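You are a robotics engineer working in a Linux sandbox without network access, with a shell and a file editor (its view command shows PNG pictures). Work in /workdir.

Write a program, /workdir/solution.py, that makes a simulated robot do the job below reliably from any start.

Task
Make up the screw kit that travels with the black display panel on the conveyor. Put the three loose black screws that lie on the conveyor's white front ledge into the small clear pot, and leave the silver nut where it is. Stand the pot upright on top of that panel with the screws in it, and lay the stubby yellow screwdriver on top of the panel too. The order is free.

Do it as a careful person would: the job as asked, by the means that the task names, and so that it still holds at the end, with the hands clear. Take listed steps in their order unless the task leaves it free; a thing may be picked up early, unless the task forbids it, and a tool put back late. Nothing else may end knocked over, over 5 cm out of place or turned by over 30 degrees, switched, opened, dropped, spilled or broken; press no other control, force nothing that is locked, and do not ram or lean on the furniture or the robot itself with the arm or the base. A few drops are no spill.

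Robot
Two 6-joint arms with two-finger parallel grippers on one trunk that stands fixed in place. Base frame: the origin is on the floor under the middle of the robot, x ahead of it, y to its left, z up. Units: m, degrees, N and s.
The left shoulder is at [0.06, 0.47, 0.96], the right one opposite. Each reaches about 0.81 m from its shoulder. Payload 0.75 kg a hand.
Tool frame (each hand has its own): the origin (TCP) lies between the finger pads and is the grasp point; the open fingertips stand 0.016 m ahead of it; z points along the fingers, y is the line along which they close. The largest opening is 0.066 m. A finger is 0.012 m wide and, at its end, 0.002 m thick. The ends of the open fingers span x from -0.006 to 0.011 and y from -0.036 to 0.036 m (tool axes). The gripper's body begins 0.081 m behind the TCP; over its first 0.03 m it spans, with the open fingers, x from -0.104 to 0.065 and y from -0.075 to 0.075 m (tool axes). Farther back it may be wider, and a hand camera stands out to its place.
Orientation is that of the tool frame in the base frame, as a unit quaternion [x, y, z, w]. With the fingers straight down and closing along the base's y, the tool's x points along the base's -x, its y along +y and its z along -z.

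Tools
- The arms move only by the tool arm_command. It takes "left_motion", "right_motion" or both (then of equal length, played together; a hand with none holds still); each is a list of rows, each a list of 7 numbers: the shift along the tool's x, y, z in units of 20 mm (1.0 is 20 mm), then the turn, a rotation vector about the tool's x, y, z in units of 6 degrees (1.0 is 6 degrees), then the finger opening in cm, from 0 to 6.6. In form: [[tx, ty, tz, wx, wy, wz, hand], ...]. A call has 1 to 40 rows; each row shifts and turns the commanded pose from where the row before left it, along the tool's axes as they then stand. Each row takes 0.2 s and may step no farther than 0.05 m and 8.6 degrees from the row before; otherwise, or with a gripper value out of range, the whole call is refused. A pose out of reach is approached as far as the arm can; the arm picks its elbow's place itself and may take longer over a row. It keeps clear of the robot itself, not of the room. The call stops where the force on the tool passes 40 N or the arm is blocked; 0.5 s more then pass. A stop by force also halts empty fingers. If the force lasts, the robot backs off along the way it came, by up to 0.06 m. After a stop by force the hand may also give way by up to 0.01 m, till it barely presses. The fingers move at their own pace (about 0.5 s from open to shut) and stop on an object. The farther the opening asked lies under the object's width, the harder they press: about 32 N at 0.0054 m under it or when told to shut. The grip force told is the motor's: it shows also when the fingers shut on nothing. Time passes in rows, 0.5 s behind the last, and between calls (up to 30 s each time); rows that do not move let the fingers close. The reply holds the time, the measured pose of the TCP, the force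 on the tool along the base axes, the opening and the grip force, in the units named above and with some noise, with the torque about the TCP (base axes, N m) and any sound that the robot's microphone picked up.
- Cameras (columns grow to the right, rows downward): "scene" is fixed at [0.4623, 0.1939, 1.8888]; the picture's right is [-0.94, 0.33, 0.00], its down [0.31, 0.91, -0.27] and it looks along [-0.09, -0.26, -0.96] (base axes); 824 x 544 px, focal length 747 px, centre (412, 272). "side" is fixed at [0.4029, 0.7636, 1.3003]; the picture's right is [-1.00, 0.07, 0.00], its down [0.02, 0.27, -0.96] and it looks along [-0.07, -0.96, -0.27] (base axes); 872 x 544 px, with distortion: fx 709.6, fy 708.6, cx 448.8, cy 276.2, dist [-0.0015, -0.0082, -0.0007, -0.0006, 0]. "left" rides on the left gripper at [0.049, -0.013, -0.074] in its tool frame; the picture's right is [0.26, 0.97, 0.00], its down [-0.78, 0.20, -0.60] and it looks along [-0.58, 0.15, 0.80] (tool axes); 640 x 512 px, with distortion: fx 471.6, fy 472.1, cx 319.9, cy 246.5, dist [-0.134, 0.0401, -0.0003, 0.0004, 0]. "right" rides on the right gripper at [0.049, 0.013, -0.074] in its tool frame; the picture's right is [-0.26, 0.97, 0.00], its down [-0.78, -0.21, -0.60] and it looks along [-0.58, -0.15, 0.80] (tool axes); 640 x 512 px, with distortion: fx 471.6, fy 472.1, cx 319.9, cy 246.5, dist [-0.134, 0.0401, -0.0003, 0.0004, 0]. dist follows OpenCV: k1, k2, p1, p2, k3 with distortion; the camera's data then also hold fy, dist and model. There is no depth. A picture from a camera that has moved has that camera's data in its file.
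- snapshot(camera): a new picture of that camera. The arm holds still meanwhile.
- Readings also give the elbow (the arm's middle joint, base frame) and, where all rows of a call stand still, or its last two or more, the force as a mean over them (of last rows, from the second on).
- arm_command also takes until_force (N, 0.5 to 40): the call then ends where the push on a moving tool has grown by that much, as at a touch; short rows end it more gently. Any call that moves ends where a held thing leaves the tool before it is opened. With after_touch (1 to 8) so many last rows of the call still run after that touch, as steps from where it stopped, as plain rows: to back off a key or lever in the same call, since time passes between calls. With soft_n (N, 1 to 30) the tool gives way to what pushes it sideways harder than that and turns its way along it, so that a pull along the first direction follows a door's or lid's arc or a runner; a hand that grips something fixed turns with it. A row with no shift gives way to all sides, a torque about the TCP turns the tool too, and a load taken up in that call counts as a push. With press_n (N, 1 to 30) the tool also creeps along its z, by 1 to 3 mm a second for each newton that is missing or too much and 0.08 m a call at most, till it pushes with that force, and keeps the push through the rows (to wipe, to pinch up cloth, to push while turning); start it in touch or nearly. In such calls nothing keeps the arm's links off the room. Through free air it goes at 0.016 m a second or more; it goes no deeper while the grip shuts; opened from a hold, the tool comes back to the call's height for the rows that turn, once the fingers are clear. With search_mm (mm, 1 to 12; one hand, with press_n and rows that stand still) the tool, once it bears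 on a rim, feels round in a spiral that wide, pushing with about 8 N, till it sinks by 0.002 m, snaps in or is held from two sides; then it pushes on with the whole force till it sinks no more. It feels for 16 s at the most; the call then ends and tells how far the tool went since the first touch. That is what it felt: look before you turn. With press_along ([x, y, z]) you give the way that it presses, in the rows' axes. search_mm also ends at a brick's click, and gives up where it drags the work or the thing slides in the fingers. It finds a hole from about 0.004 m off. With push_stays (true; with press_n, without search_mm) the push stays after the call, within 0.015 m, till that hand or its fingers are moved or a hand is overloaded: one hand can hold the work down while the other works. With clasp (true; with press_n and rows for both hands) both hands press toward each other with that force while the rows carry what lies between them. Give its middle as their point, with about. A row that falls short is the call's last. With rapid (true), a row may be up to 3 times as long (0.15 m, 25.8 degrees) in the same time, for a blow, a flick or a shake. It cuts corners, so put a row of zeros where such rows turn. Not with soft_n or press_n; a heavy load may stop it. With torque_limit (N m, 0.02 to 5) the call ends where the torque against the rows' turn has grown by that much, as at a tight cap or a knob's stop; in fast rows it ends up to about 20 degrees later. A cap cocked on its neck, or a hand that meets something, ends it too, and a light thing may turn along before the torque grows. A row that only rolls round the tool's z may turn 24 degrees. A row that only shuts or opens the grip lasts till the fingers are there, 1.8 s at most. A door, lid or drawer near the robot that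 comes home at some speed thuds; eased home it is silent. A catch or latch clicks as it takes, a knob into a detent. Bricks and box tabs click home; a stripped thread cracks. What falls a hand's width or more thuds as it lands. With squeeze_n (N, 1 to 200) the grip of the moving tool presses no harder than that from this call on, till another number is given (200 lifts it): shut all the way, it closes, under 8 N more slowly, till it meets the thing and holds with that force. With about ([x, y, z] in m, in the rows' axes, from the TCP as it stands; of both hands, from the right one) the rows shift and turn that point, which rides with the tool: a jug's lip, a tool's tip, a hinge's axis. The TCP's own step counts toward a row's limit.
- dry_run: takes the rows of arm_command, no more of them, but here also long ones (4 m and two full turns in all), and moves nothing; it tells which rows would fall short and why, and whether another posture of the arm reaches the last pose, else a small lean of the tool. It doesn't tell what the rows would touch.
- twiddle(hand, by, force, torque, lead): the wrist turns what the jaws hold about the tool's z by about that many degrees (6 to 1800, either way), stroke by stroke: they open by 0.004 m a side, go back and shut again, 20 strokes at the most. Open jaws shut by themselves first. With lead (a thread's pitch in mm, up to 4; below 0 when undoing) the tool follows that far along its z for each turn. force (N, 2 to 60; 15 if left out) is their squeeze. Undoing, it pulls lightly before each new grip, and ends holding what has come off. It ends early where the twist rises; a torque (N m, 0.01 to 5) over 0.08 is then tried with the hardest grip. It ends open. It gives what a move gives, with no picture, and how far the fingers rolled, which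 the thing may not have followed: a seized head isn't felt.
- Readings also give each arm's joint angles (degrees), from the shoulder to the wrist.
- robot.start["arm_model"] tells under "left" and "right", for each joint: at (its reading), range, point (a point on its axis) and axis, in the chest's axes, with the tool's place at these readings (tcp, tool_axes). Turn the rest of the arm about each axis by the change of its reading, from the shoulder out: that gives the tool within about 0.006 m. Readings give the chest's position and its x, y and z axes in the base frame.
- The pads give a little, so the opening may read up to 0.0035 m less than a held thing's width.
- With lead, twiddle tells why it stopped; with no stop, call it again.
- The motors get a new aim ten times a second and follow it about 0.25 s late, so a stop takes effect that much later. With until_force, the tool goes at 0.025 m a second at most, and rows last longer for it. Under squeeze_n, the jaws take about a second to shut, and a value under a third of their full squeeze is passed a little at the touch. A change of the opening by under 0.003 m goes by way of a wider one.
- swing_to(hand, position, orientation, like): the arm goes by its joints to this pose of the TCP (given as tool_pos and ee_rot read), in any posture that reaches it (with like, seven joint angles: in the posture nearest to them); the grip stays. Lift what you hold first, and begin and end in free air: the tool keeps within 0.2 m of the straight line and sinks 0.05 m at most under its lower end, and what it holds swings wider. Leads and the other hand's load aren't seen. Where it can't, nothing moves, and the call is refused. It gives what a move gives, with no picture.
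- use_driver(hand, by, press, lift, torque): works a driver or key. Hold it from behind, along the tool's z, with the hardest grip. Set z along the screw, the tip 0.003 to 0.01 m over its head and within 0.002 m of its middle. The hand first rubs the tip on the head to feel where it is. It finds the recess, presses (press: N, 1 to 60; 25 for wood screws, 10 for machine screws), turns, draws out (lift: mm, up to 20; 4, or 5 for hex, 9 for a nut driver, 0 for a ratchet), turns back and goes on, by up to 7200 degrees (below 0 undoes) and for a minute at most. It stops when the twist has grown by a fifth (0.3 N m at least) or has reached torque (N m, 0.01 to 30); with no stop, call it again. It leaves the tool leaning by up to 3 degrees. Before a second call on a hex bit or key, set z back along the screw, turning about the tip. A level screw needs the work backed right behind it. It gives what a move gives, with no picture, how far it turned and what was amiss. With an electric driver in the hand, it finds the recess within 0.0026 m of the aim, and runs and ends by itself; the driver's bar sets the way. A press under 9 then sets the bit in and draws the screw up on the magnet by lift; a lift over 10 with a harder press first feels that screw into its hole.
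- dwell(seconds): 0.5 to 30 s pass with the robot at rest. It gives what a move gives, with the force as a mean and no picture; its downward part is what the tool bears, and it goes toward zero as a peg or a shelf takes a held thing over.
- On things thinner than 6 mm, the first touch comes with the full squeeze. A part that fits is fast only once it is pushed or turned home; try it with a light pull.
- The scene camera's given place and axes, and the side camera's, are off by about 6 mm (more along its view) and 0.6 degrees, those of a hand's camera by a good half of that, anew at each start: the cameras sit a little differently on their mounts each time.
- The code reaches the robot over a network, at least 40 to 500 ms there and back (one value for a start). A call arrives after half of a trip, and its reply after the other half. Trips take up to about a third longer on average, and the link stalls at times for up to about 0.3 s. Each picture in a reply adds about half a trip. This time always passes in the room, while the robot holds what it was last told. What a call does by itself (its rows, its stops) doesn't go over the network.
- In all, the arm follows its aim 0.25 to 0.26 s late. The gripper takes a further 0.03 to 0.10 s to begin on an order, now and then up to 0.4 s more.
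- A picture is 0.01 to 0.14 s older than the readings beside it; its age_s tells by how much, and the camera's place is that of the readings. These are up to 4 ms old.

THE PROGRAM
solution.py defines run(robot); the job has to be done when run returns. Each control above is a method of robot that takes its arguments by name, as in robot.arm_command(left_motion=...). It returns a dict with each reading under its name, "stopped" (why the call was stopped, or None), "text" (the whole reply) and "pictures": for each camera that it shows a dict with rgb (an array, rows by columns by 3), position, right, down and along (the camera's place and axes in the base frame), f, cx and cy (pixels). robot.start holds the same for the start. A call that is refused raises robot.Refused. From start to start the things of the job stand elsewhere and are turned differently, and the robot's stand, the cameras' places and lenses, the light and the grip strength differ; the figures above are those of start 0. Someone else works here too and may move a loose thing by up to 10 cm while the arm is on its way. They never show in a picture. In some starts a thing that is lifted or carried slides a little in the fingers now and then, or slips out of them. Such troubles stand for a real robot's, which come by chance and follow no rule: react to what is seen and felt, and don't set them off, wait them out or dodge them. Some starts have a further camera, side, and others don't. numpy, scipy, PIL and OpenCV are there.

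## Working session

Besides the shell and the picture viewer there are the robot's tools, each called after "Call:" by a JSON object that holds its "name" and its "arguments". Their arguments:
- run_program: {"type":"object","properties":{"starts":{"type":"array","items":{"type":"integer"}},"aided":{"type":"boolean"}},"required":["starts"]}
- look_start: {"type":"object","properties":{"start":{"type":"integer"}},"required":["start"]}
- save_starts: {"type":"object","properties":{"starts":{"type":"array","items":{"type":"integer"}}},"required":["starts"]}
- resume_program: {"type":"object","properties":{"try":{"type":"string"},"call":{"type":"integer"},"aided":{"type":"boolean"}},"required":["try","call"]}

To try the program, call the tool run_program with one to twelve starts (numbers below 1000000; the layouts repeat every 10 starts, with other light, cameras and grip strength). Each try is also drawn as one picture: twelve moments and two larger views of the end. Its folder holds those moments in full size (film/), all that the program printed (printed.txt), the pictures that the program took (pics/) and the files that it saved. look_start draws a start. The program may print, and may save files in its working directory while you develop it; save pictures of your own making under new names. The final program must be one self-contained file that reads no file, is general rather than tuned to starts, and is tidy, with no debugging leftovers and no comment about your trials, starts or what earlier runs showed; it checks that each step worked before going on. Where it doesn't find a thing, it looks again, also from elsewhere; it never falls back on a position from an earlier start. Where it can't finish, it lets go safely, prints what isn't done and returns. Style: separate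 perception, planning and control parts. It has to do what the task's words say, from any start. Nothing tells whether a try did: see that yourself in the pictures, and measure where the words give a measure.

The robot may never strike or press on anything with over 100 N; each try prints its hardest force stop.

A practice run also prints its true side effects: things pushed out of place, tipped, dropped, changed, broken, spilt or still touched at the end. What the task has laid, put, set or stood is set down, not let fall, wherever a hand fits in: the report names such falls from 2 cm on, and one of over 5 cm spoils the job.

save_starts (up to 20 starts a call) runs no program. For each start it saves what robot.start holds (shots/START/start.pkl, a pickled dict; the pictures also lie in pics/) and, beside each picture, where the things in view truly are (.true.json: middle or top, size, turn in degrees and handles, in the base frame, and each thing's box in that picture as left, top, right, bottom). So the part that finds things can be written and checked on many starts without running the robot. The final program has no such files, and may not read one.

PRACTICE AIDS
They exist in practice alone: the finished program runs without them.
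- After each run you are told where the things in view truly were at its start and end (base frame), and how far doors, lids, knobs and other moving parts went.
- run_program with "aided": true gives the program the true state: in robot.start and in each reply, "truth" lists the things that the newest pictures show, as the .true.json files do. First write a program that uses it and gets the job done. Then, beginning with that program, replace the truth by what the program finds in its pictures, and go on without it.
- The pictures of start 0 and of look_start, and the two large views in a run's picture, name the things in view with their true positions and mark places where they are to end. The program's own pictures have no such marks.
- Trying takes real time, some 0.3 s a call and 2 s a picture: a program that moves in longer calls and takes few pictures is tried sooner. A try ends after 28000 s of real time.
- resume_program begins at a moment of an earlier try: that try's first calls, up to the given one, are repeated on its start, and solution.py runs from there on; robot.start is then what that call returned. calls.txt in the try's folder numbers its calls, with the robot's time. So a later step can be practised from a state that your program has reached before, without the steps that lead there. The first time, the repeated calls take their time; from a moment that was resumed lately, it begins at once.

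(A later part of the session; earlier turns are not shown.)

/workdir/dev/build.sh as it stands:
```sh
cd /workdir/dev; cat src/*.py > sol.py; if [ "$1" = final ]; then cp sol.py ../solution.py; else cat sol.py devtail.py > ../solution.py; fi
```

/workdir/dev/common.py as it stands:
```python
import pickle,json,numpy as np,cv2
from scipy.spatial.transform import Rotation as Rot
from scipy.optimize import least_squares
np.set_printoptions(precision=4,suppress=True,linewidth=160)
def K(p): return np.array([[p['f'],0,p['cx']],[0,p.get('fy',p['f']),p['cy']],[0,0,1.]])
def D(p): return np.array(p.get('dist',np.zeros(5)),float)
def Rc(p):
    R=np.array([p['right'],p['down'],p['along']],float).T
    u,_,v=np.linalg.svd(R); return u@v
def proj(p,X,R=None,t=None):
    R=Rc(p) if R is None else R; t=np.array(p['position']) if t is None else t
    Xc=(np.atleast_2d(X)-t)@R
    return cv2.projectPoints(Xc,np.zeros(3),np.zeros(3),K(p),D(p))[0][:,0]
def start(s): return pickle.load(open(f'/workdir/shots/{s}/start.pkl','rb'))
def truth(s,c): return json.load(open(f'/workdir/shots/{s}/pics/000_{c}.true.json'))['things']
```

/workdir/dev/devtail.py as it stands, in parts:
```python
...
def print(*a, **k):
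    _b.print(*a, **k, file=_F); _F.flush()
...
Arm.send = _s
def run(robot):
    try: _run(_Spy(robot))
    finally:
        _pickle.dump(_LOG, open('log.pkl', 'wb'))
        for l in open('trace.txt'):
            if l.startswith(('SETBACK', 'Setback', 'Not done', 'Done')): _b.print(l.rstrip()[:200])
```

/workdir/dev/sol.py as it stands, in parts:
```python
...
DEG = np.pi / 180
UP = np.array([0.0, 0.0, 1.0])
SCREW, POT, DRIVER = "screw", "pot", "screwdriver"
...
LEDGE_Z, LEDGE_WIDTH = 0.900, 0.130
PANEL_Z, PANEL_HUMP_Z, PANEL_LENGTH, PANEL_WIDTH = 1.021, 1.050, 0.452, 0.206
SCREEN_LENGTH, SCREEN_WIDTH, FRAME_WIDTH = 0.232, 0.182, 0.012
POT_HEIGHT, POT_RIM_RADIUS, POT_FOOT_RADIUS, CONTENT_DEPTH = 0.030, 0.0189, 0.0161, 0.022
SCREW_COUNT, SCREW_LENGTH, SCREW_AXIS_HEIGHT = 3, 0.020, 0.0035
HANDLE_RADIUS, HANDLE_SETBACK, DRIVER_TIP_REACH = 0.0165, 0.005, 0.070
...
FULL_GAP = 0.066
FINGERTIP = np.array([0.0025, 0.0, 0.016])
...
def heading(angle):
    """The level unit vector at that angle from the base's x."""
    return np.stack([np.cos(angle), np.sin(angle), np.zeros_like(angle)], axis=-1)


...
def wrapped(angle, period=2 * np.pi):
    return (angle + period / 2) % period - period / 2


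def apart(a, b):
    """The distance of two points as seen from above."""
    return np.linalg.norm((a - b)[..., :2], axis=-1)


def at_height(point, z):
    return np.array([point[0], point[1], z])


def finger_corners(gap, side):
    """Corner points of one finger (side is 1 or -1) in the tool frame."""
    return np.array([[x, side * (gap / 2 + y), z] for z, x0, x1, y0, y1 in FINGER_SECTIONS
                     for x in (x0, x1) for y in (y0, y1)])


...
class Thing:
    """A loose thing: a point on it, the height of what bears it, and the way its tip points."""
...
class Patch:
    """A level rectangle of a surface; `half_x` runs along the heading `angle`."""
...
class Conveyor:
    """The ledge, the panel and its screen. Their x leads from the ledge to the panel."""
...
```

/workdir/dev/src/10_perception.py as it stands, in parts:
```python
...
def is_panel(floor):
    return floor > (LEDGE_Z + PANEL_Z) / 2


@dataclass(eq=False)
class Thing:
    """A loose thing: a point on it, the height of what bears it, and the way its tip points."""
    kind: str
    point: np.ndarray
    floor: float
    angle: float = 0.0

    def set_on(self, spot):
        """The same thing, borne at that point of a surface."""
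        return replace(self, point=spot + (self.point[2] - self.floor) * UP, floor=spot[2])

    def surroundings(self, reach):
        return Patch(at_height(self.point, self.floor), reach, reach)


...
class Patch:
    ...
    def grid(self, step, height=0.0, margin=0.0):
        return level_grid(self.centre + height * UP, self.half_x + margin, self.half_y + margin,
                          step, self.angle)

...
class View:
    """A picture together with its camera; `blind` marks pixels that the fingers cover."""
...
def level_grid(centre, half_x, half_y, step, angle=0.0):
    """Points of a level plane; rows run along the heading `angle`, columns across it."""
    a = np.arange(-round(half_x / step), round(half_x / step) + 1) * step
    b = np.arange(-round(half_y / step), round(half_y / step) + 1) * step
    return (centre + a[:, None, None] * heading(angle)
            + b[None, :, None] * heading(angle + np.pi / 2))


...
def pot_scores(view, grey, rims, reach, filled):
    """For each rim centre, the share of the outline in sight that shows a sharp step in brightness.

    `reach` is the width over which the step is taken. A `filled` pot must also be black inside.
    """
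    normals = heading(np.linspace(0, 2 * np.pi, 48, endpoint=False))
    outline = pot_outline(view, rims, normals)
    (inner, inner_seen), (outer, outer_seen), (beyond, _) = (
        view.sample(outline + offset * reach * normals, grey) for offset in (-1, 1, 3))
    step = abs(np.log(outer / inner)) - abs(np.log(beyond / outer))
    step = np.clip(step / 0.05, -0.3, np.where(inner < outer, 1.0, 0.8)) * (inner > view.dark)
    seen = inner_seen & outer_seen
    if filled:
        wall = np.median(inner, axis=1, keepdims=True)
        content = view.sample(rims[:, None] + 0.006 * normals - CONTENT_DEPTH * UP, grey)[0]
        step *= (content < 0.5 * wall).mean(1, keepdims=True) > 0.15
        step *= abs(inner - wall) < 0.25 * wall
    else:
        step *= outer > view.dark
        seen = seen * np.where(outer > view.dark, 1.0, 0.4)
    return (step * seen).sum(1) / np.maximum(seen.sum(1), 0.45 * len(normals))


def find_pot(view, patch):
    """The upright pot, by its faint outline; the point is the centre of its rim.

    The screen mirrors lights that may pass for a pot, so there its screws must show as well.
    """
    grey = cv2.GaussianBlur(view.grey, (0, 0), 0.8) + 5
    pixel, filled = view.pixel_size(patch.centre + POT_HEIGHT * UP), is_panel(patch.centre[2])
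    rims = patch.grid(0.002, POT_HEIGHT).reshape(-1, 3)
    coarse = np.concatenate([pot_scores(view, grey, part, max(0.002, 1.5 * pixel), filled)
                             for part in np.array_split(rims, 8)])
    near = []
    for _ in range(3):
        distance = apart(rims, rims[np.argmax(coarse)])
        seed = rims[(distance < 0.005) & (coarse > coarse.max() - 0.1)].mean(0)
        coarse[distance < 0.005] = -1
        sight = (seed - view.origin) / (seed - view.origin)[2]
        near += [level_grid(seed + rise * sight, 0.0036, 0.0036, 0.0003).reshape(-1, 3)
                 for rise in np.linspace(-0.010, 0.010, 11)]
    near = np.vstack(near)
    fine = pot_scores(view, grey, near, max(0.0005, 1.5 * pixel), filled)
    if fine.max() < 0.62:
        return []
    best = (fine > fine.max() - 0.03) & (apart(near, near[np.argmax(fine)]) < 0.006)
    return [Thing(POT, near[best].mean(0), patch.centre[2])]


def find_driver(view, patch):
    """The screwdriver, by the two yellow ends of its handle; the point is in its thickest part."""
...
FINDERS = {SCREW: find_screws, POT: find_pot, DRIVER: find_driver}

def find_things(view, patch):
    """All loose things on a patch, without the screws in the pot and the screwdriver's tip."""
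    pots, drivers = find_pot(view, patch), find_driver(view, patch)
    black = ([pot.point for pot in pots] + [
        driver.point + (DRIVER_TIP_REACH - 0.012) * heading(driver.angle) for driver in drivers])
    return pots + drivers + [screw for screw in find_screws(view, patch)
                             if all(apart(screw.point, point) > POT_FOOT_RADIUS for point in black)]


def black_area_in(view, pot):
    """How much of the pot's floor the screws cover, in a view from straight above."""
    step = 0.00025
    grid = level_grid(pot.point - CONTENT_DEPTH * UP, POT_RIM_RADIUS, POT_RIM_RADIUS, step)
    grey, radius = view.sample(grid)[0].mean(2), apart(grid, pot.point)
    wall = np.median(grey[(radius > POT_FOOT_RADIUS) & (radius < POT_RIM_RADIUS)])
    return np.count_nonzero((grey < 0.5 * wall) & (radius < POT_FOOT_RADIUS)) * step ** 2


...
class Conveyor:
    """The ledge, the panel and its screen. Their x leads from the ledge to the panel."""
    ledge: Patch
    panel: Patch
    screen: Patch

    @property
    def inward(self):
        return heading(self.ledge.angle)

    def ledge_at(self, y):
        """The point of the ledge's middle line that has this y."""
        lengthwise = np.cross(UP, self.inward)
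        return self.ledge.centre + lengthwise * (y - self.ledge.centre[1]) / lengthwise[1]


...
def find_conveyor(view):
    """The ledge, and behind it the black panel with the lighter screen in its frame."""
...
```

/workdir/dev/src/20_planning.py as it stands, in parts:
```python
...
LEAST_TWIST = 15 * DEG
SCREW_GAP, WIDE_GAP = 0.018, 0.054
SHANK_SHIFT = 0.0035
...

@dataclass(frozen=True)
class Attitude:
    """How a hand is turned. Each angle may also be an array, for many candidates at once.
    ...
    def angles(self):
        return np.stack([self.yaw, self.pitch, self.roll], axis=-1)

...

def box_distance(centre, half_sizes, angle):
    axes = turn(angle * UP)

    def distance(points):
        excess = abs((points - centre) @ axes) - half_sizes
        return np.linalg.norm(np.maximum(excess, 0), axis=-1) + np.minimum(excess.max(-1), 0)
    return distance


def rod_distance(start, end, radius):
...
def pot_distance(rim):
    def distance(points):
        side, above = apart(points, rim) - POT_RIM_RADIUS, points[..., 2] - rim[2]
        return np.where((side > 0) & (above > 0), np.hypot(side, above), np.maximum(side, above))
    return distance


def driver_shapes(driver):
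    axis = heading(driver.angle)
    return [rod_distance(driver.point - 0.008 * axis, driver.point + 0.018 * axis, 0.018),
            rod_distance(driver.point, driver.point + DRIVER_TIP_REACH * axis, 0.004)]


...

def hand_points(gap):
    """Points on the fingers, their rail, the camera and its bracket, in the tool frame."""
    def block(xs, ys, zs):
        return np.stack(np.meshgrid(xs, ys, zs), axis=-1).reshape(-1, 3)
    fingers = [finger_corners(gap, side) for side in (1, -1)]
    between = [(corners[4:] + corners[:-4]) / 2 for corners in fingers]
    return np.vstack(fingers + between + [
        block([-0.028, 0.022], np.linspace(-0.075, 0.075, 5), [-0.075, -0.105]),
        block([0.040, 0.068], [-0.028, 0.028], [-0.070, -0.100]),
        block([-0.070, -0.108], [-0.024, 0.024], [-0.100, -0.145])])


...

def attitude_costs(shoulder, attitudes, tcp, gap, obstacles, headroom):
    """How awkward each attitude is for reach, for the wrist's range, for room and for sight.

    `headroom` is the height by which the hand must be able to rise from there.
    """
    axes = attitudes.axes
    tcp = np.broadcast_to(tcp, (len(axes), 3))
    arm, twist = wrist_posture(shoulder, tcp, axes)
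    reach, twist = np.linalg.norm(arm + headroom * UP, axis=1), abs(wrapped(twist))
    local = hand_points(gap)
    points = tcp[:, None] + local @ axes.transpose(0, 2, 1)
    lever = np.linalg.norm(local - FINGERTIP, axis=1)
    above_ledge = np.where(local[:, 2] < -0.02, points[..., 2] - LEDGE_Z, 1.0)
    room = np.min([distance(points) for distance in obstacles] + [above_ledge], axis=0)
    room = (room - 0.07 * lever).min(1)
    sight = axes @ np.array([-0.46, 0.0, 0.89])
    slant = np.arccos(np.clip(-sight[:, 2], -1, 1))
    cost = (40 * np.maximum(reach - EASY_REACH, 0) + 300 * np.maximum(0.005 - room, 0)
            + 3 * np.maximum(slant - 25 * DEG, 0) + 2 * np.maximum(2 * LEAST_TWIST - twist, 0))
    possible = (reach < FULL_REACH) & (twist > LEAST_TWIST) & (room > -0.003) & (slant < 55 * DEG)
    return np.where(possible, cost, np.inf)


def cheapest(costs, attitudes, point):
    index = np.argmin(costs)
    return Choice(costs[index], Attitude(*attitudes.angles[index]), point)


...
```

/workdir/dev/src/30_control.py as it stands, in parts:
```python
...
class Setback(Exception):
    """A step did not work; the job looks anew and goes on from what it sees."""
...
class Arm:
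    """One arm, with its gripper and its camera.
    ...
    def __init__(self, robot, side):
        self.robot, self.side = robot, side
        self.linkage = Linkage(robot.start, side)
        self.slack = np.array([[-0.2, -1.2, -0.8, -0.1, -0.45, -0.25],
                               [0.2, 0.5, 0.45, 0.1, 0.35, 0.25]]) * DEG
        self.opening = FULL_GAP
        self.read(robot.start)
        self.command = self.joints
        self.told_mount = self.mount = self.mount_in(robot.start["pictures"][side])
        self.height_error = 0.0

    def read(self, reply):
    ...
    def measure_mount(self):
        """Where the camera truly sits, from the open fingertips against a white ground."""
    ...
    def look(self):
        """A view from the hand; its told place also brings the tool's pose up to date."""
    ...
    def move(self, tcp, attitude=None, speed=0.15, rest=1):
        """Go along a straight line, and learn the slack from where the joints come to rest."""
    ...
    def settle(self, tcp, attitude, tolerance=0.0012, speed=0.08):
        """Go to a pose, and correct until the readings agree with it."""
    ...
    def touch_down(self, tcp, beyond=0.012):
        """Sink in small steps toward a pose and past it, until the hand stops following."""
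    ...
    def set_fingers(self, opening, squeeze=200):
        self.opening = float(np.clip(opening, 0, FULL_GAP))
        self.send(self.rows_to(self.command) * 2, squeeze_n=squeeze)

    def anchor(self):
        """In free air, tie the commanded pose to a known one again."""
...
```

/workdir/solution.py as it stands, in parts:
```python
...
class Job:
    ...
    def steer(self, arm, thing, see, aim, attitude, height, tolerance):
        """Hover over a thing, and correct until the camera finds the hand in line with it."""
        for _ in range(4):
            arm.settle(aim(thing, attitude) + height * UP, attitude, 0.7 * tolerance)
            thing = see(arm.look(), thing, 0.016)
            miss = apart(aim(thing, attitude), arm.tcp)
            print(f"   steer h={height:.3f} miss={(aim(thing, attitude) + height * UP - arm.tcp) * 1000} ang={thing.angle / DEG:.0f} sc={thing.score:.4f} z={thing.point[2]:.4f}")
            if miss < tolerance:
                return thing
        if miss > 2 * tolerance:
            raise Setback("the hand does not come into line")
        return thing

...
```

```bash
cd /workdir/dev; python3 - <<'E'
p='src/10_perception.py'; s=open(p).read()
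s=s.replace("""    step = np.clip(step / 0.05, -0.3, np.where(inner < outer, 1.0, 0.8)) * (inner > view.dark)
""","""    step = np.clip(step / 0.05, -0.3, 1) * (inner > view.dark)
""")
s=s.replace("""        step *= outer > view.dark
""","""        step = np.where(inner < outer, step, np.minimum(step, 0.8)) * (outer > view.dark)
""")
s=s.replace("    if fine.max() < 0.62:","    if fine.max() < (0.68 if patch.half_y > 0.02 else 0.56):")
a=s.index("def find_things"); b=s.index("def black_area_in")
s=s[:a]+'''def find_things(view, patch):
    """All loose things on a patch, without screws in the pot and parts of the screwdriver."""
    things = []
    for kind in (DRIVER, POT, SCREW):
        taken = [point for thing in things for point in thing.spine]
        things += [thing for thing in FINDERS[kind](view, patch)
                   if all(apart(thing.point, point) > POT_FOOT_RADIUS for point in taken)]
    return things


'''+s[b:]
s=s.replace('''    def set_on(self, spot):''','''    @property
    def spine(self):
        """Points along the thing's length; only the screwdriver needs more than one."""
        reaches = np.linspace(-0.02, DRIVER_TIP_REACH, 7) if self.kind == DRIVER else [0.0]
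        return np.array([self.point + reach * heading(self.angle) for reach in reaches])

    def set_on(self, spot):''')
open(p,'w').write(s)

p='src/20_planning.py'; s=open(p).read()
a=s.index("SCREW_GAP, WIDE_GAP"); b=s.index("@dataclass(frozen=True)")
s=s[:a]+'''OPEN_GAP = {SCREW: 0.020, POT: 0.054, DRIVER: 0.054}
SHANK_SHIFT = 0.0035
DROP_DEPTH = 0.010
SIGHT = np.array([-0.46, 0.0, 0.89])


'''+s[b:]
a=s.index("@dataclass\nclass Choice"); b=s.index("def box_distance")
s=s[:a]+'''@dataclass
class Choice:
    """The best attitude for a step, and what it costs; an infinite cost means none will do."""
    cost: float = np.inf
    attitude: Attitude = None
    spot: np.ndarray = None


'''+s[b:]
a=s.index("def driver_shapes"); b=s.index("def hand_points")
s=s[:a]+'''def shapes_of(thing):
    """Distance functions of a thing; a screw is too low to be in a hand's way."""
    if thing.kind == DRIVER:
        axis = heading(thing.angle)
        return [rod_distance(thing.point - 0.008 * axis, thing.point + 0.018 * axis, 0.018),
                rod_distance(thing.point, thing.point + DRIVER_TIP_REACH * axis, 0.004)]
    return [pot_distance(thing.point)] if thing.kind == POT else []


@dataclass
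class Layout:
    """What is known to be where."""
    conveyor: Conveyor
    things: list

    def every(self, kind):
        return [thing for thing in self.things if thing.kind == kind]

    def the(self, kind):
        return next(iter(self.every(kind)), None)

    def shift(self, offset):
        self.things = [replace(thing, point=thing.point + offset) for thing in self.things]

    def take_over(self, seen):
        """Put newly seen things in the place of what was known of them."""
        self.things = seen + [old for old in self.things if not any(
            new.kind == old.kind and (new.kind != SCREW or apart(new.point, old.point) < 0.015)
            for new in seen)]

    def obstacles(self, besides=None):
        """Distance functions of all that a hand must keep off, the furniture with a margin."""
        ledge, panel, screen = self.conveyor.ledge, self.conveyor.panel, self.conveyor.screen
        pallet = ledge.centre + (ledge.half_x + 0.15) * self.conveyor.inward
        hump = at_height(panel.centre - 1.45 * (screen.centre - panel.centre), PANEL_HUMP_Z)
        boxes = [(pallet, [0.15, 2.0, 0.025]), (hump - 0.1 * UP, [panel.half_x, 0.09, 0.1]),
                 (panel.centre - 0.1 * UP, [panel.half_x + 0.012, panel.half_y + 0.03, 0.102])]
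        return ([box_distance(centre, half_sizes, ledge.angle) for centre, half_sizes in boxes]
                + [shape for thing in self.things if thing.kind != besides
                   for shape in shapes_of(thing)])


'''+s[b:]
s=s.replace('''    sight = axes @ np.array([-0.46, 0.0, 0.89])
    slant = np.arccos(np.clip(-sight[:, 2], -1, 1))
''','''    slant = sight_slant(attitudes)
''')
s=s.replace('''def attitude_costs(''','''def sight_slant(attitude):
    """The angle from the vertical under which the camera sees the fingertips."""
    return np.arccos(np.clip(-(attitude.axes @ SIGHT)[..., 2], -1, 1))


def attitude_costs(''')
a=s.index("def cheapest")
s=s[:a]+'''def lean_costs(attitudes, easy_pitch, easy_roll):
    return (attitudes.pitch / (easy_pitch * DEG)) ** 2 + (attitudes.roll / (easy_roll * DEG)) ** 2


def cheapest(costs, attitudes, spot=None):
    index = np.argmin(costs)
    return Choice(costs[index], Attitude(*attitudes.angles[index]), spot)


def total_cost(choices):
    return sum(choice.cost for choice in choices)


def tip_to_tcp(tip, attitude):
    return tip - attitude.axes @ FINGERTIP


def tcp_through(point, attitude, depth):
    """The TCP that has the fingers' middle line through a point and their tips `depth` under it."""
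    along = attitude.axes[..., 2]
    return tip_to_tcp(point - np.asarray(depth)[..., None] * along / along[..., 2:], attitude)


def grip_tcp(thing, attitude):
    """The TCP for gripping a thing. For a screw the fingertips stand on either side of its shank."""
    if thing.kind == POT:
        return tcp_through(thing.point - 0.008 * UP, attitude, 0.013)
    low_corner = (0.005 * abs(np.sin(attitude.pitch))
                  + OPEN_GAP[thing.kind] / 2 * abs(np.sin(attitude.roll)))
    if thing.kind == DRIVER:
        return tcp_through(thing.point, attitude, HANDLE_RADIUS - np.maximum(low_corner, 0.006))
    return tcp_through(thing.point + SHANK_SHIFT * heading(thing.angle), attitude,
                       SCREW_AXIS_HEIGHT - low_corner)


def drop_offset(attitude, gap, screw_middle):
    """Where the fingertips go, from the rim's centre, so that fingers and screw clear the wall.

    `screw_middle` is how far the screw's middle lies from the fingertips along the tool's x.
    """
    axes = attitude.axes
    outline = [axes @ [screw_middle + end * SCREW_LENGTH / 2, side * 0.004, -SCREW_AXIS_HEIGHT]
               for end in (1, -1) for side in (1, -1)]
    for side in (1, -1):
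        corners = (finger_corners(gap, side) - FINGERTIP) @ axes.T
        for low, high in zip(corners[:4], corners[4:8]):
            outline.append(low + (high - low) * (DROP_DEPTH - low[2]) / (high[2] - low[2]))
    shifts = level_grid(-DROP_DEPTH * UP, 0.012, 0.012, 0.0005).reshape(-1, 3)
    widest = apart(shifts[:, None], -np.array(outline)).max(1)
    return shifts[np.argmin(widest)]


def viewpoint(point, attitude, height):
    """The TCP from which the camera sees a point between the fingertips, these at that height."""
    sight = attitude.axes @ SIGHT
    return tip_to_tcp(point + sight * (height - point[2]) / sight[..., 2:], attitude)


def plan_look(shoulder, layout, point, height):
    """The attitude for looking down on a point as straight as can be."""
    attitudes = Attitude.grid(np.arange(-90, 91, 15), np.arange(15, 61, 4), [0])
    costs = attitude_costs(shoulder, attitudes, viewpoint(point, attitudes, height), FULL_GAP,
                           layout.obstacles(), 0.0)
    return cheapest(costs + 3 * sight_slant(attitudes) + 0.1 * abs(attitudes.yaw), attitudes)


def grip_options(shoulder, layout, thing):
    """Attitudes in which a thing might be gripped, and the cost of each."""
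    if thing.kind == POT:
        attitudes = Attitude.grid(np.arange(0, 360, 10), np.arange(0, 46, 5), [0])
        costs = lean_costs(attitudes, 35, 10)
    else:
        skews = np.arange(-30, 31, 10) if thing.kind == SCREW else np.arange(-20, 21, 5)
        attitudes = Attitude.grid(thing.angle / DEG + np.add.outer([0, 180], skews).ravel(),
                                  np.arange(-30, 37, 6), np.arange(-24, 25, 4))
        costs = ((wrapped(attitudes.yaw - thing.angle, np.pi) / (10 * DEG)) ** 2
                 + lean_costs(attitudes, 20 if thing.kind == SCREW else 35, 9))
    return attitudes, costs + attitude_costs(shoulder, attitudes, grip_tcp(thing, attitudes),
                                             OPEN_GAP[thing.kind], layout.obstacles(thing.kind), 0.07)


def plan_screw_drop(shoulder, layout):
    attitudes = Attitude.grid(np.arange(0, 360, 15), np.arange(-12, 33, 4), np.arange(-16, 17, 4))
    tcp = tcp_through(layout.the(POT).point, attitudes, DROP_DEPTH)
    costs = attitude_costs(shoulder, attitudes, tcp, 0.01, layout.obstacles(POT), 0.04)
    return cheapest(costs + lean_costs(attitudes, 20, 14), attitudes)


def plan_setting_down(shoulder, layout, thing, grip, patch):
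    """The best spot and yaw on a patch for a thing that is held in the attitude `grip`."""
    swivels = np.arange(-180, 180, 15) * DEG
    attitudes = Attitude.grid((grip.yaw + swivels) / DEG, [grip.pitch / DEG], [grip.roll / DEG])
    obstacles = layout.obstacles(thing.kind)
    others = [point for other in layout.things if other is not thing for point in other.spine]
    best = Choice()
    for spot in patch.grid(0.02, margin=-0.035).reshape(-1, 3):
        there = replace(thing.set_on(spot), angle=thing.angle + swivels)
        inset = patch.inset(there.spine).min(0)
        free = np.min([apart(there.spine, point).min(0) for point in others] + [inset + 1], axis=0)
        costs = (attitude_costs(shoulder, attitudes, grip_tcp(there, attitudes),
                                OPEN_GAP[thing.kind], obstacles, 0.04)
                 + 40 * max(0.07 - patch.inset(spot), 0) + 40 * np.maximum(0.03 - inset, 0)
                 + 40 * np.maximum(0.085 - free, 0) + 0.3 * abs(swivels)
                 + np.where((inset < 0.005) | (free < 0.045), np.inf, 0))
        best = min(best, cheapest(costs, attitudes, spot), key=lambda choice: choice.cost)
    return best


def plan_move(shoulder, layout, thing, patch):
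    """A grip on a thing and the release that goes with it: on a patch, or without one in the pot."""
    attitudes, costs = grip_options(shoulder, layout, thing)
    if patch is None:
        return cheapest(costs, attitudes), plan_screw_drop(shoulder, layout)
    grips = [cheapest(np.where(attitudes.pitch == pitch, costs, np.inf), attitudes)
             for pitch in np.unique(attitudes.pitch)]
    best = Choice(), Choice()
    for grip in sorted(grips, key=lambda choice: choice.cost):
        if grip.cost < total_cost(best):
            release = plan_setting_down(shoulder, layout, thing, grip.attitude, patch)
            best = min(best, (grip, release), key=total_cost)
    return best


def plan_carry(conveyor, thing, start, end):
    """Waypoints between two TCPs: low along the ledge, up before the panel, and across."""
    low = start[2] + 0.045
    if not is_panel(end[2]):
        return [at_height(start, low), at_height(end, low)]
    ahead = ((thing.spine - start) @ conveyor.inward).max()
    foot = conveyor.ledge_at(end[1]) + min(0.045 - ahead, 0.005) * conveyor.inward
    return [at_height(start, low), at_height(foot, low), at_height(foot, end[2] + 0.028),
            end + 0.028 * UP]


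'''
open(p,'w').write(s)
E
cat > src/40_job.py <<'E'
HELD_GAP = {SCREW: (0.0015, 0.011), POT: (0.028, 0.041), DRIVER: (0.026, 0.041)}
SQUEEZE = {SCREW: 200, POT: 25, DRIVER: 200}
MOST_TRIES = {SCREW: 18, POT: 8, DRIVER: 8}
MOST_ROUNDS = 45
CAMERAS_DIFFER = 0.035
AREA_OF_A_SCREW = 88e-6
HIGH_Z = 1.10


class Handler:
    """Picks up, carries and sets down things with one arm, steered by that arm's camera."""

    def __init__(self, robot, side):
        self.arm = Arm(robot, side)
        self.shoulder = self.arm.linkage.shoulder
        self.outward = np.sign(self.shoulder[1])
        self.calibrated = False
        self.load, self.way_back = None, []

    def park(self):
        """Draw the empty hand up and aside, out of the fixed camera's sight."""
        arm, place = self.arm, at_height(self.shoulder + [0.2, 0, 0], HIGH_Z)
        if np.linalg.norm(arm.tcp - place) < 0.03:
            return
        if arm.tip[2] < LEDGE_Z + 0.04:
            arm.move(arm.tcp + 0.05 * UP, speed=0.08)
        if arm.tcp[2] < HIGH_Z - 0.015:
            homeward = 0.5 * (HIGH_Z - arm.tcp[2]) * (self.shoulder - arm.tcp)
            arm.move(at_height(arm.tcp + homeward, HIGH_Z))
        arm.opening = FULL_GAP
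        arm.move(place, Attitude(self.outward * 80 * DEG), speed=0.22)
        arm.anchor()

    def calibrate(self, conveyor):
        """Measure the camera's mount over the ledge's free end, until two measures agree."""
        mounts = []
        for shift in (0.0, 0.03, -0.03, 0.06, 0.09, -0.06):
            spot = conveyor.ledge_at(self.shoulder[1] + self.outward * shift)
            self.arm.move(spot - 0.03 * conveyor.inward + 0.085 * UP,
                          Attitude(conveyor.ledge.angle + np.pi), speed=0.2, rest=8)
            mount = self.arm.measure_mount()
            if mount is not None:
                self.arm.mount = mount
                if any(np.linalg.norm(mount[0] - other[0]) < 0.001 for other in mounts):
                    break
                mounts.append(mount)
        self.calibrated = True
        self.park()

    # ---- looking

    def look_from(self, tcp, attitude):
        self.arm.opening = FULL_GAP
        self.arm.settle(tcp, attitude, 0.006, speed=0.18)
        return self.arm.look()

    def see(self, thing, within=0.016):
        """The thing as the camera finds it now, near where it was; None if it is not there."""
        found = FINDERS[thing.kind](self.arm.look(), thing.surroundings(within))
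        found = [other for other in found if apart(other.point, thing.point) < 1.5 * within]
        return min(found, key=lambda other: apart(other.point, thing.point), default=None)

    def steer(self, thing, aim, attitude, height, tolerance):
        """Hover over a thing, and correct until the camera finds the hand in line with it."""
        for attempt in range(6):
            self.arm.settle(aim(thing, attitude) + height * UP, attitude, 0.7 * tolerance)
            kind, thing = thing.kind, self.see(thing)
            if thing is None:
                raise Setback(f"the {kind} is not seen where it was")
            if apart(aim(thing, attitude), self.arm.tcp) < tolerance * (1 + 0.15 * attempt):
                return thing
        raise Setback(f"the hand does not come into line with the {thing.kind}")

    # ---- gripping

    def straddle(self, screw, attitude):
        """Stand the fingertips on the ledge with the screw's shank between them."""
        arm = self.arm
        arm.opening = 2 * OPEN_GAP[SCREW]
        screw = self.steer(screw, grip_tcp, attitude, 0.046, 0.004)
        arm.set_fingers(OPEN_GAP[SCREW])
        for _ in range(3):
            screw = self.steer(screw, grip_tcp, attitude, 0.012, 0.002)
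            arm.touch_down(grip_tcp(screw, attitude))
            felt = screw.floor + (arm.tcp - grip_tcp(screw, attitude))[2]
            screw = screw.set_on(at_height(screw.point, felt))
            screw = self.see(screw) or screw
            along, across, _ = (grip_tcp(screw, attitude) - arm.tcp) @ arm.axes
            if abs(along) < 0.003 and abs(across) < 0.005:
                return screw
        raise Setback("the fingertips do not come down beside the screw")

    def grip(self, thing, attitude):
        """Close the fingers on a thing, and return it as it was last seen."""
        arm = self.arm
        if thing.kind == SCREW:
            thing = self.straddle(thing, attitude)
        else:
            arm.opening = OPEN_GAP[thing.kind]
            thing = self.steer(thing, grip_tcp, attitude, 0.036, 0.0025)
            arm.settle(grip_tcp(thing, attitude), attitude, 0.0025, speed=0.05)
        self.load, self.way_back = thing.kind, [(arm.tcp, attitude)]
        arm.set_fingers(0, SQUEEZE[thing.kind])
        self.check_hold()
        return thing

    def check_hold(self):
        narrowest, widest = HELD_GAP[self.load]
        if not narrowest < self.arm.gap < widest:
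            raise Setback(f"the {self.load} is not held: the gap is {self.arm.gap * 1000:.0f} mm")

    def carry(self, tcp, attitude):
        self.arm.settle(tcp, attitude, 0.004, speed=0.13)
        self.way_back.append((tcp, attitude))
        self.check_hold()

    # ---- letting go

    def set_down(self, tcp, attitude):
        """Lower the load until it is borne, let go, and back away along the fingers."""
        arm = self.arm
        arm.settle(tcp + 0.014 * UP, attitude, 0.004, speed=0.05)
        arm.touch_down(tcp)
        arm.set_fingers(arm.gap + 0.006)
        arm.set_fingers(max(OPEN_GAP[self.load], arm.gap + 0.008))
        self.load = None
        arm.move(arm.tcp + 0.04 * UP - 0.04 * arm.axes[:, 2], speed=0.07)

    def put_back(self):
        """If anything is still in the fingers, take it back the way it came."""
        if self.load is not None and self.arm.gap > HELD_GAP[SCREW][0]:
            while len(self.way_back) > 1:
                self.arm.settle(*self.way_back.pop(), 0.006, speed=0.13)
            self.set_down(*self.way_back[0])
        self.load = None

    def release_in_pot(self, pot, attitude, screw_middle):
        """Dip the screw into the pot, and open so little that the fingers don't wedge in it."""
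        arm = self.arm
        offset = drop_offset(attitude, arm.gap + 0.005, screw_middle)

        def aim(target, attitude):
            return tip_to_tcp(target.point + offset, attitude)
        pot = self.steer(pot, aim, attitude, DROP_DEPTH + 0.011, 0.002)
        self.check_hold()
        arm.move(aim(pot, attitude) + 0.001 * UP, speed=0.03)
        arm.set_fingers(arm.gap + 0.0052)
        self.load = None
        arm.set_fingers(min(arm.opening - 0.0032, arm.gap - 0.0015))
        arm.move(arm.tcp + 0.04 * UP, speed=0.05)
        return pot


class Job:
    """Looks at the conveyor, does the next thing that is not yet done, and looks again."""

    def __init__(self, robot):
        self.robot = robot
        self.hands = [Handler(robot, side) for side in ("left", "right")]
        self.layout = None
        self.placed = {}
        self.screws_in_pot, self.black_in_pot = 0, 0.0
        self.tries, self.misses, self.searches = Counter(), Counter(), Counter()
        self.scene_error = np.zeros(3)

    # ---- knowing where things are

    def choose_hand(self, plan_for):
        """The hand with the cheapest plan, and that plan; None if neither has one."""
        plans = {hand: plan_for(hand.shoulder) for hand in self.hands}
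        hand = min(plans, key=lambda hand: total_cost(plans[hand]) + self.misses[hand] // 2)
        if np.isinf(total_cost(plans[hand])):
            return None, None
        for other in self.hands:
            if other is not hand:
                other.park()
        if not hand.calibrated:
            hand.calibrate(self.layout.conveyor)
        return hand, plans[hand]

    def map_scene(self):
        view = View(self.robot.snapshot(camera="scene")["pictures"]["scene"])
        conveyor = find_conveyor(view) or (self.layout and self.layout.conveyor)
        if conveyor is None:
            raise Setback("the conveyor and the panel are not seen")
        self.layout = Layout(conveyor, find_things(view, conveyor.ledge))
        self.layout.take_over(find_driver(view, conveyor.screen) + find_pot(view, conveyor.screen))

    def look_down_on(self, point, height):
        """A view from whichever hand gets over the point best; None if neither does."""
        hand, plan = self.choose_hand(
            lambda shoulder: [plan_look(shoulder, self.layout, point, height)])
        return hand and hand.look_from(viewpoint(point, plan[0].attitude, height), plan[0].attitude)

    def missing(self):
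        """The kinds of things of which fewer are known than the job has."""
        wanted = {DRIVER: 1, POT: 1, SCREW: min(SCREW_COUNT - self.screws_in_pot, 1)}
        return tuple(kind for kind in wanted if len(self.layout.every(kind)) < wanted[kind])

    def survey(self):
        """Map the scene, and search with the hands' cameras for what the fixed one lacks."""
        for hand in self.hands:
            hand.put_back()
            hand.park()
        self.map_scene()
        missing = self.missing()
        if not missing or self.searches[missing] >= 2:
            return
        conveyor = self.layout.conveyor
        patches = [self.placed[kind].surroundings(0.04) for kind in missing if kind in self.placed]
        patches += [replace(conveyor.ledge, centre=conveyor.ledge_at(y), half_y=0.09)
                    for y in np.arange(-0.4, 0.41, 0.08)]
        for patch in patches:
            view = self.look_down_on(patch.centre, HIGH_Z - FINGERTIP[2])
            if view is not None:
                self.layout.take_over([thing for thing in find_things(view, patch)
                                       if thing.kind != SCREW or not is_panel(thing.floor)])
            if not self.missing():
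                break
        self.searches[self.missing()] += 1
        for hand in self.hands:
            hand.park()

    def look_closer(self, hand, thing, attitude):
        """Find the thing and its neighbours again from the hand that is to grip it."""
        tcp = viewpoint(thing.point, attitude, thing.floor + 0.075)
        inward = self.layout.conveyor.inward
        tcp -= max((tcp - thing.point) @ inward - 0.01, 0) * inward
        nearby = replace(self.layout.conveyor.ledge, half_y=0.11,
                         centre=self.layout.conveyor.ledge_at(thing.point[1]))
        seen = find_things(hand.look_from(tcp, attitude), nearby)
        match = min((other for other in seen if other.kind == thing.kind),
                    key=lambda other: apart(other.point, thing.point), default=None)
        if match is None or apart(match.point, thing.point) > CAMERAS_DIFFER:
            raise Setback(f"the {thing.kind} is not seen where it was")
        self.scene_error = at_height(match.point - thing.point, 0)
        self.layout.shift(self.scene_error)
        self.layout.take_over(seen)
        return match

    def count_screws(self, pot):
        """Look into the pot; the screws in it show by the area that they cover."""
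        view = self.look_down_on(pot.point, pot.floor + 0.07)
        found = view and find_pot(view, pot.surroundings(CAMERAS_DIFFER))
        if not found:
            raise Setback("the pot is not seen where it was")
        area = black_area_in(view, found[0])
        gain = (area - self.black_in_pot) / AREA_OF_A_SCREW
        self.screws_in_pot = max(self.screws_in_pot + int(np.floor(gain + 0.65)), 0)
        self.black_in_pot = area

    # ---- the steps

    def take(self, thing, patch):
        """Grip a thing that is to go onto a patch or, without one, into the pot.

        Returns the hand, the thing as gripped and the plan, or None if no hand can do it.
        """
        hand, plan = self.choose_hand(lambda shoulder: plan_move(shoulder, self.layout, thing, patch))
        if hand is None:
            return None
        self.misses[hand] += 1
        thing = self.look_closer(hand, thing, plan[0].attitude)
        plan = plan_move(hand.shoulder, self.layout, thing, patch)
        if np.isinf(total_cost(plan)):
            return None
        thing = hand.grip(thing, plan[0].attitude)
        self.misses.clear()
        return hand, thing, plan

    def move_onto(self, thing, patch):
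        """Take a thing to a free spot of a patch; False if no hand can."""
        taken = self.take(thing, patch)
        if taken is None:
            return False
        hand, thing, (grip, release) = taken
        there = replace(thing.set_on(release.spot),
                        angle=thing.angle + release.attitude.yaw - grip.attitude.yaw)
        end = at_height(grip_tcp(there, release.attitude), hand.arm.tcp[2] + there.floor - LEDGE_Z)
        *way, above = plan_carry(self.layout.conveyor, thing, hand.arm.tcp, end)
        self.placed[thing.kind] = there
        for tcp in way:
            hand.carry(tcp, grip.attitude)
        hand.carry(above, release.attitude)
        hand.set_down(end, release.attitude)
        if hand.see(there, 0.02) is None:
            raise Setback(f"the {thing.kind} is not seen where it was set down")
        return True

    def bring_to_pot(self, hand):
        """Carry the held screw over the pot, which may have been moved meanwhile."""
        for _ in range(4):
            pot = self.layout.the(POT)
            drop = plan_screw_drop(hand.shoulder, self.layout) if pot else Choice()
            if np.isinf(drop.cost):
                break
            height = pot.floor + POT_HEIGHT + 0.020
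            tip = at_height(pot.point - 0.018 * heading(drop.attitude.yaw), height)
            hand.carry(tip_to_tcp(tip, drop.attitude), drop.attitude)
            seen = hand.see(pot, 0.025)
            if seen is not None:
                return seen, drop.attitude
            aside = self.layout.conveyor.ledge_at(0.85 * hand.shoulder[1])
            hand.carry(at_height(aside, hand.arm.tcp[2]), Attitude(0.0, 10 * DEG))
            self.map_scene()
            self.layout.shift(self.scene_error)
        raise Setback("the pot is not found within this hand's reach")

    def put_in_pot(self, screw):
        """Take a screw into the pot; False if no hand can."""
        taken = self.take(screw, None)
        if taken is None:
            return False
        hand, screw, (grip, _) = taken
        screw_middle = (screw.point - hand.arm.tip) @ hand.arm.axes[:, 0]
        hand.carry(hand.arm.tcp + 0.05 * UP, grip.attitude)
        pot, attitude = self.bring_to_pot(hand)
        self.count_screws(hand.release_in_pot(pot, attitude, screw_middle))
        return True

    def next_thing(self):
        """The screwdriver goes first and the pot last, so that nothing passes over the filled pot."""
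        for kind in (DRIVER, SCREW, POT):
            things = [thing for thing in self.layout.every(kind) if not is_panel(thing.floor)]
            if things and self.tries[kind] < MOST_TRIES[kind] and (
                    kind != SCREW or self.layout.the(POT) and not is_panel(self.layout.the(POT).floor)):
                self.tries[kind] += 1
                return things[self.tries[kind] % len(things)]
        return None

    def handle(self, thing):
        """Take a thing to its place, or else shift what is in the way of that along the ledge."""
        conveyor = self.layout.conveyor
        middle = replace(conveyor.ledge, centre=conveyor.ledge_at(0.0), half_y=0.16)
        if thing.kind == SCREW:
            done = (self.put_in_pot(thing) or self.move_onto(self.layout.the(POT), middle)
                    or self.move_onto(thing, middle))
        else:
            done = self.move_onto(thing, conveyor.screen) or self.move_onto(thing, middle)
        if not done:
            raise Setback(f"no hand can take the {thing.kind} from where it is")

    def undone(self):
        """What the last survey shows not to be done."""
        if self.layout is None:
            return ["the conveyor and the panel were not found"]
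        faults = [f"the {kind} is not on the panel" for kind in (DRIVER, POT)
                  if not any(is_panel(thing.floor) for thing in self.layout.every(kind))]
        if self.screws_in_pot < SCREW_COUNT:
            faults.append(f"only {self.screws_in_pot} of {SCREW_COUNT} screws were seen in the pot")
        return faults

    def run(self):
        for _ in range(MOST_ROUNDS):
            try:
                self.survey()
                thing = self.next_thing()
                if thing is None:
                    break
                self.handle(thing)
            except (Setback, self.robot.Refused) as setback:
                print(f"Setback: {setback}")
        faults = self.undone()
        print("Not done: " + "; ".join(faults) if faults else
              "Done: the pot with the screws and the screwdriver are on the panel")


def run(robot):
    Job(robot).run()
E
python3 - <<'E'
p='/workdir/dev/src/30_control.py'; s=open(p).read()
s=s.replace("        self.height_error = 0.0\n","")
open(p,'w').write(s)
p='/workdir/dev/devtail.py'; s=open(p).read()
s=s.replace("def run(robot):\n    try","""def _fmt(x):
    if isinstance(x, Thing): return f'{x.kind}{x.point}@{x.angle/DEG:.0f}/f{x.floor:.4f}'
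    if isinstance(x, Attitude): return f'att{(x.angles/DEG).round()}'
    if isinstance(x, Choice): return f'[{x.cost:.2f} {_fmt(x.attitude)} {x.spot}]'
    if isinstance(x, Handler): return x.arm.side
    if isinstance(x, Job): return f'job n={x.screws_in_pot} A={x.black_in_pot*1e6:.0f}'
    if isinstance(x, Patch): return f'patch{x.centre}'
    if isinstance(x, (list, tuple)): return '(' + ', '.join(map(_fmt, x)) + ')'
    if callable(x) or isinstance(x, (View, Layout)): return '.'
    return f'{x:.4f}' if isinstance(x, float) else str(x)
def _trace(c, name):
    f = getattr(c, name)
    def g(*a, **k):
        r = f(*a, **k)
        print('>', name, _fmt(a[:1]) if name in ('see', 'count_screws') else _fmt(a[1:]), '->', _fmt(r), _fmt(a[0].layout.things) if name in ('map_scene', 'look_closer') else '')
        return r
    setattr(c, name, g)
for _n in ('see', 'grip'): _trace(Handler, _n)
for _n in ('choose_hand', 'map_scene', 'look_closer', 'count_screws', 'take'): _trace(Job, _n)
def run(robot):
    try""")
open(p,'w').write(s)
E
sh build.sh; cat a9.py | head -30; python3 -m pyflakes sol.py 2>&1 | head
```

```text
from common import *
from sol import *
import time
def layout_of(s):
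    T={}
    for c in ('scene','left','right','side'):
        for t in truth(s,c): T.setdefault(t['name'],{})[tuple(t['centre'])]=t
    pan=at_height(np.array(list(T['display panel'])[0]),PANEL_Z)
    c=Conveyor(0.0,np.array([pan[0]-0.197,0,0.9]),pan,pan+[0,0.098,0])
    d=list(T['stubby screwdriver'].values())[0]
    S=[Thing(np.array(p),a*DEG) for p,a in zip(sorted(T['black screw'],key=lambda p:p[1]),(14,-12,167))]
    return Layout(c,S,Thing(np.array(list(T['small pot'])[0])+[0,0,.015]),Thing(np.array(d['handles'][0]),d['yaw']*DEG))
SH={'l':np.array([.06,.47,.96]),'r':np.array([.06,-.47,.96])}
def f(c): return f'{c.cost:.1f}'+(str((c.attitude.angles/DEG).round().astype(int).tolist()) if np.isfinite(c.cost) else '')
if __name__=='__main__':
  for s in range(10):
    L=layout_of(s); t0=time.time(); o=[]
    h,p=min(((h,plan_transfer(SH[h],L,L.driver)) for h in SH),key=lambda x:total_cost(x[1])); o.append(f'drv {h} {f(p[0])} {f(p[1])} {((p[1].point-L.conveyor.screen)[:2]*1e3).round()}')
    L.driver=Thing(p[1].point,L.driver.angle+p[1].attitude.yaw-p[0].attitude.yaw)
    for sc in L.screws:
        h,p=min(((h,(plan_screw_grip(SH[h],L,sc),plan_screw_drop(SH[h],L))) for h in SH),key=lambda x:total_cost(x[1])); o.append(f'{h} {f(p[0])} {f(p[1])}')
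    h,p=min(((h,plan_transfer(SH[h],L,L.pot)) for h in SH),key=lambda x:total_cost(x[1])); o.append(f'pot {h} {f(p[0])} {f(p[1])} {p[1].point is not None and ((p[1].point-L.conveyor.screen)[:2]*1e3).round()}')
    print(s,' | '.join(o),round(time.time()-t0,1))
python3.13: No module named pyflakes
```

```bash
cd /workdir/dev; cat > a9.py <<'E'
from common import *
from sol import *
import time,sys
def layout_of(s):
    T={}
    for c in ('scene','left','right','side'):
        try:
            for t in truth(s,c): T.setdefault(t['name'],{})[tuple(t['centre'])]=t
        except FileNotFoundError: pass
    pan=at_height(np.array(list(T['display panel'])[0]),PANEL_Z)
    c=Conveyor(Patch(np.array([pan[0]-0.197,0,0.9]),0.065,0.5),Patch(pan,PANEL_WIDTH/2,PANEL_LENGTH/2),Patch(pan+[0,0.098,0],SCREEN_WIDTH/2,SCREEN_LENGTH/2))
    d=list(T['stubby screwdriver'].values())[0]
    S=[Thing(SCREW,np.array(p),0.9,a*DEG) for p,a in zip(sorted(T['black screw'],key=lambda p:p[1]),(14,-12,167))]
    return Layout(c,S+[Thing(POT,np.array(list(T['small pot'])[0])+[0,0,.015],0.9),Thing(DRIVER,np.array(d['handles'][0]),0.9,d['yaw']*DEG)])
SH={'l':np.array([.06,.47,.96]),'r':np.array([.06,-.47,.96])}
def f(c): return f'{c.cost:.1f}'+(str((c.attitude.angles/DEG).round().astype(int).tolist()).replace(' ','') if np.isfinite(c.cost) else '')
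def best(L,t,patch): return min(((h,plan_move(SH[h],L,t,patch)) for h in SH),key=lambda x:total_cost(x[1]))
if __name__=='__main__':
  for s in range(10):
    L=layout_of(s); t0=time.time(); o=[]
    for t in L.every(DRIVER)+L.every(SCREW)+L.every(POT):
        h,p=best(L,t,None if t.kind==SCREW else L.conveyor.screen)
        o.append(f'{h} {f(p[0])} {f(p[1])}')
        if p[1].spot is not None:
            o[-1]+=f' {((p[1].spot-L.conveyor.screen.centre)[:2]*1e3).round()}'
            L.take_over([replace(t.set_on(p[1].spot),angle=t.angle+p[1].attitude.yaw-p[0].attitude.yaw)])
    print(s,' | '.join(o),round(time.time()-t0,1))
E
python3 a9.py
```

```text
0 l 1.1[31,36,0] 3.1[-59,36,0] [-20.  20.] | r 0.4[14,12,0] 0.0[0,4,0] | r 0.4[-12,12,0] 0.0[0,4,0] | r 2.0[347,6,8] 0.0[0,4,0] | l 1.3[270,40,0] 3.6[315,40,0] [40. 80.] 5.9
1 l 0.5[14,24,0] 1.8[-1,24,0] [-20.  40.] | r 0.4[14,12,0] 0.0[0,4,0] | r 0.8[-12,12,4] 0.0[0,4,0] | l 0.1[347,6,0] 0.7[330,16,-4] | l 1.0[320,35,0] 1.3[335,35,0] [-20. -40.] 6.3
2 l 0.3[32,18,0] 2.0[-58,18,0] [-20.  20.] | r 0.4[14,12,0] 0.4[0,12,0] | l 0.4[-12,12,0] 0.6[330,16,0] | l 0.1[347,6,0] 0.6[330,16,0] | l 0.5[320,25,0] 2.1[305,25,0] [40. 60.] 5.8
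3 l 0.5[25,24,0] 2.2[-65,24,0] [-20.  20.] | r 0.4[14,12,0] 0.0[0,4,0] | r 0.8[-12,12,4] 0.0[0,4,0] | l 0.1[347,6,0] 1.2[270,20,4] | l 0.7[270,30,0] 2.6[300,30,0] [40. 80.] 6.2
4 l 0.5[325,24,0] 1.8[295,24,0] [-20.  20.] | r 0.4[14,12,0] 0.2[0,8,0] | l 1.3[-12,12,-4] 0.7[330,16,0] | l 0.1[347,6,0] 0.7[330,16,0] | l 0.7[320,30,0] 2.3[305,30,0] [40. 60.] 6.1
5 l 0.7[29,30,0] 2.3[-61,30,0] [-20.  20.] | r 0.4[14,12,0] 0.4[90,12,-4] | l 0.4[-12,12,0] 0.3[270,8,4] | l 0.1[347,6,0] 0.3[270,8,4] | l 1.0[0,35,0] 2.4[-15,35,0] [-40. -60.] 6.3
6 l 1.2[318,36,0] 2.7[303,36,0] [-20.  20.] | r 0.4[14,12,0] 0.0[0,4,0] | r 0.4[-12,12,0] 0.0[0,4,0] | r 2.0[347,6,8] 0.0[0,4,0] | l 1.6[310,40,0] 3.2[310,40,0] [40. 80.] 6.5
7 l 0.5[48,24,0] 1.9[3,24,0] [-20.  40.] | r 0.4[14,12,0] 0.0[0,4,0] | r 0.8[-12,12,4] 0.0[0,4,0] | l 0.1[347,6,0] 0.7[270,16,0] | l 1.0[270,35,0] 1.4[300,35,0] [-20. -40.] 5.5
8 l 0.1[30,12,0] 1.7[0,12,0] [-20.  40.] | r 0.4[14,12,0] 0.0[0,4,0] | l 0.4[-12,12,0] 0.4[330,12,0] | l 0.1[347,6,0] 0.4[330,12,0] | l 0.5[270,25,0] 1.2[300,25,0] [-20. -40.] 7.9
9 l 0.7[54,30,0] 2.7[-66,30,0] [-20.  20.] | r 0.4[14,12,0] 0.0[0,4,0] | r 0.4[-12,12,0] 0.0[0,4,0] | r 1.2[347,6,4] 0.0[0,4,0] | l 1.3[270,40,0] 2.5[300,40,0] [40. 60.] 10.1
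```

```bash
cd /workdir/dev; python3 - <<'E'
p='src/20_planning.py'; s=open(p).read()
s=s.replace('''def plan_carry(''','''def place_for(conveyor, kind):
    """The patch where a thing belongs; the screwdriver keeps to one end, to leave room for the pot."""
    screen = conveyor.screen
    if kind != DRIVER:
        return screen
    shift = 0.45 * (screen.centre - conveyor.panel.centre)
    return replace(screen, centre=screen.centre + shift, half_y=screen.half_y - np.linalg.norm(shift))


def plan_carry(''')
open(p,'w').write(s)
p='src/40_job.py'; s=open(p).read()
s=s.replace("""            done = self.move_onto(thing, conveyor.screen) or self.move_onto(thing, middle)""","""            done = (self.move_onto(thing, place_for(conveyor, thing.kind))
                    or self.move_onto(thing, middle))""")
open(p,'w').write(s)
E
sed -i 's/else L.conveyor.screen)/else place_for(L.conveyor,t.kind))/' a9.py; sh build.sh; python3 a9.py | awk -F'|' '{print $1, $5}'
```

```text
0 l 1.1[31,36,0] 3.2[-14,36,0] [ 0. 44.]   l 1.3[270,40,0] 3.1[300,40,0] [-40. -40.] 4.2
1 l 0.5[14,24,0] 1.8[-1,24,0] [-20.  44.]   l 1.0[320,35,0] 1.1[335,35,0] [-20. -40.] 4.7
2 l 0.5[32,24,0] 1.8[2,24,0] [20. 44.]   l 0.5[320,25,0] 1.1[350,25,0] [-20. -40.] 4.7
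3 l 0.7[25,30,0] 2.0[-5,30,0] [20. 44.]   l 1.0[270,35,0] 1.2[300,35,0] [-20. -40.] 5.0
4 l 0.7[325,30,0] 2.0[355,30,0] [20. 44.]   l 1.0[320,35,0] 1.1[335,35,0] [-20. -40.] 5.1
5 l 0.7[29,30,0] 2.3[-1,30,0] [ 0. 44.]   l 1.0[0,35,0] 1.0[-15,35,0] [-20. -40.] 5.3
6 l 1.2[318,36,0] 2.8[303,36,0] [-20.  44.]   l 1.6[310,40,0] 3.2[295,40,0] [-60. -40.] 5.2
7 l 0.5[48,24,0] 1.9[3,24,0] [-20.  44.]   l 1.0[270,35,0] 1.2[300,35,0] [-20. -40.] 5.4
8 l 0.1[30,12,0] 1.7[0,12,0] [-20.  44.]   l 0.5[270,25,0] 1.0[300,25,0] [-20. -40.] 5.2
9 l 0.7[54,30,0] 2.6[-21,30,0] [ 0. 44.]   l 1.3[270,40,0] 1.6[300,40,0] [-20. -40.] 4.9
```

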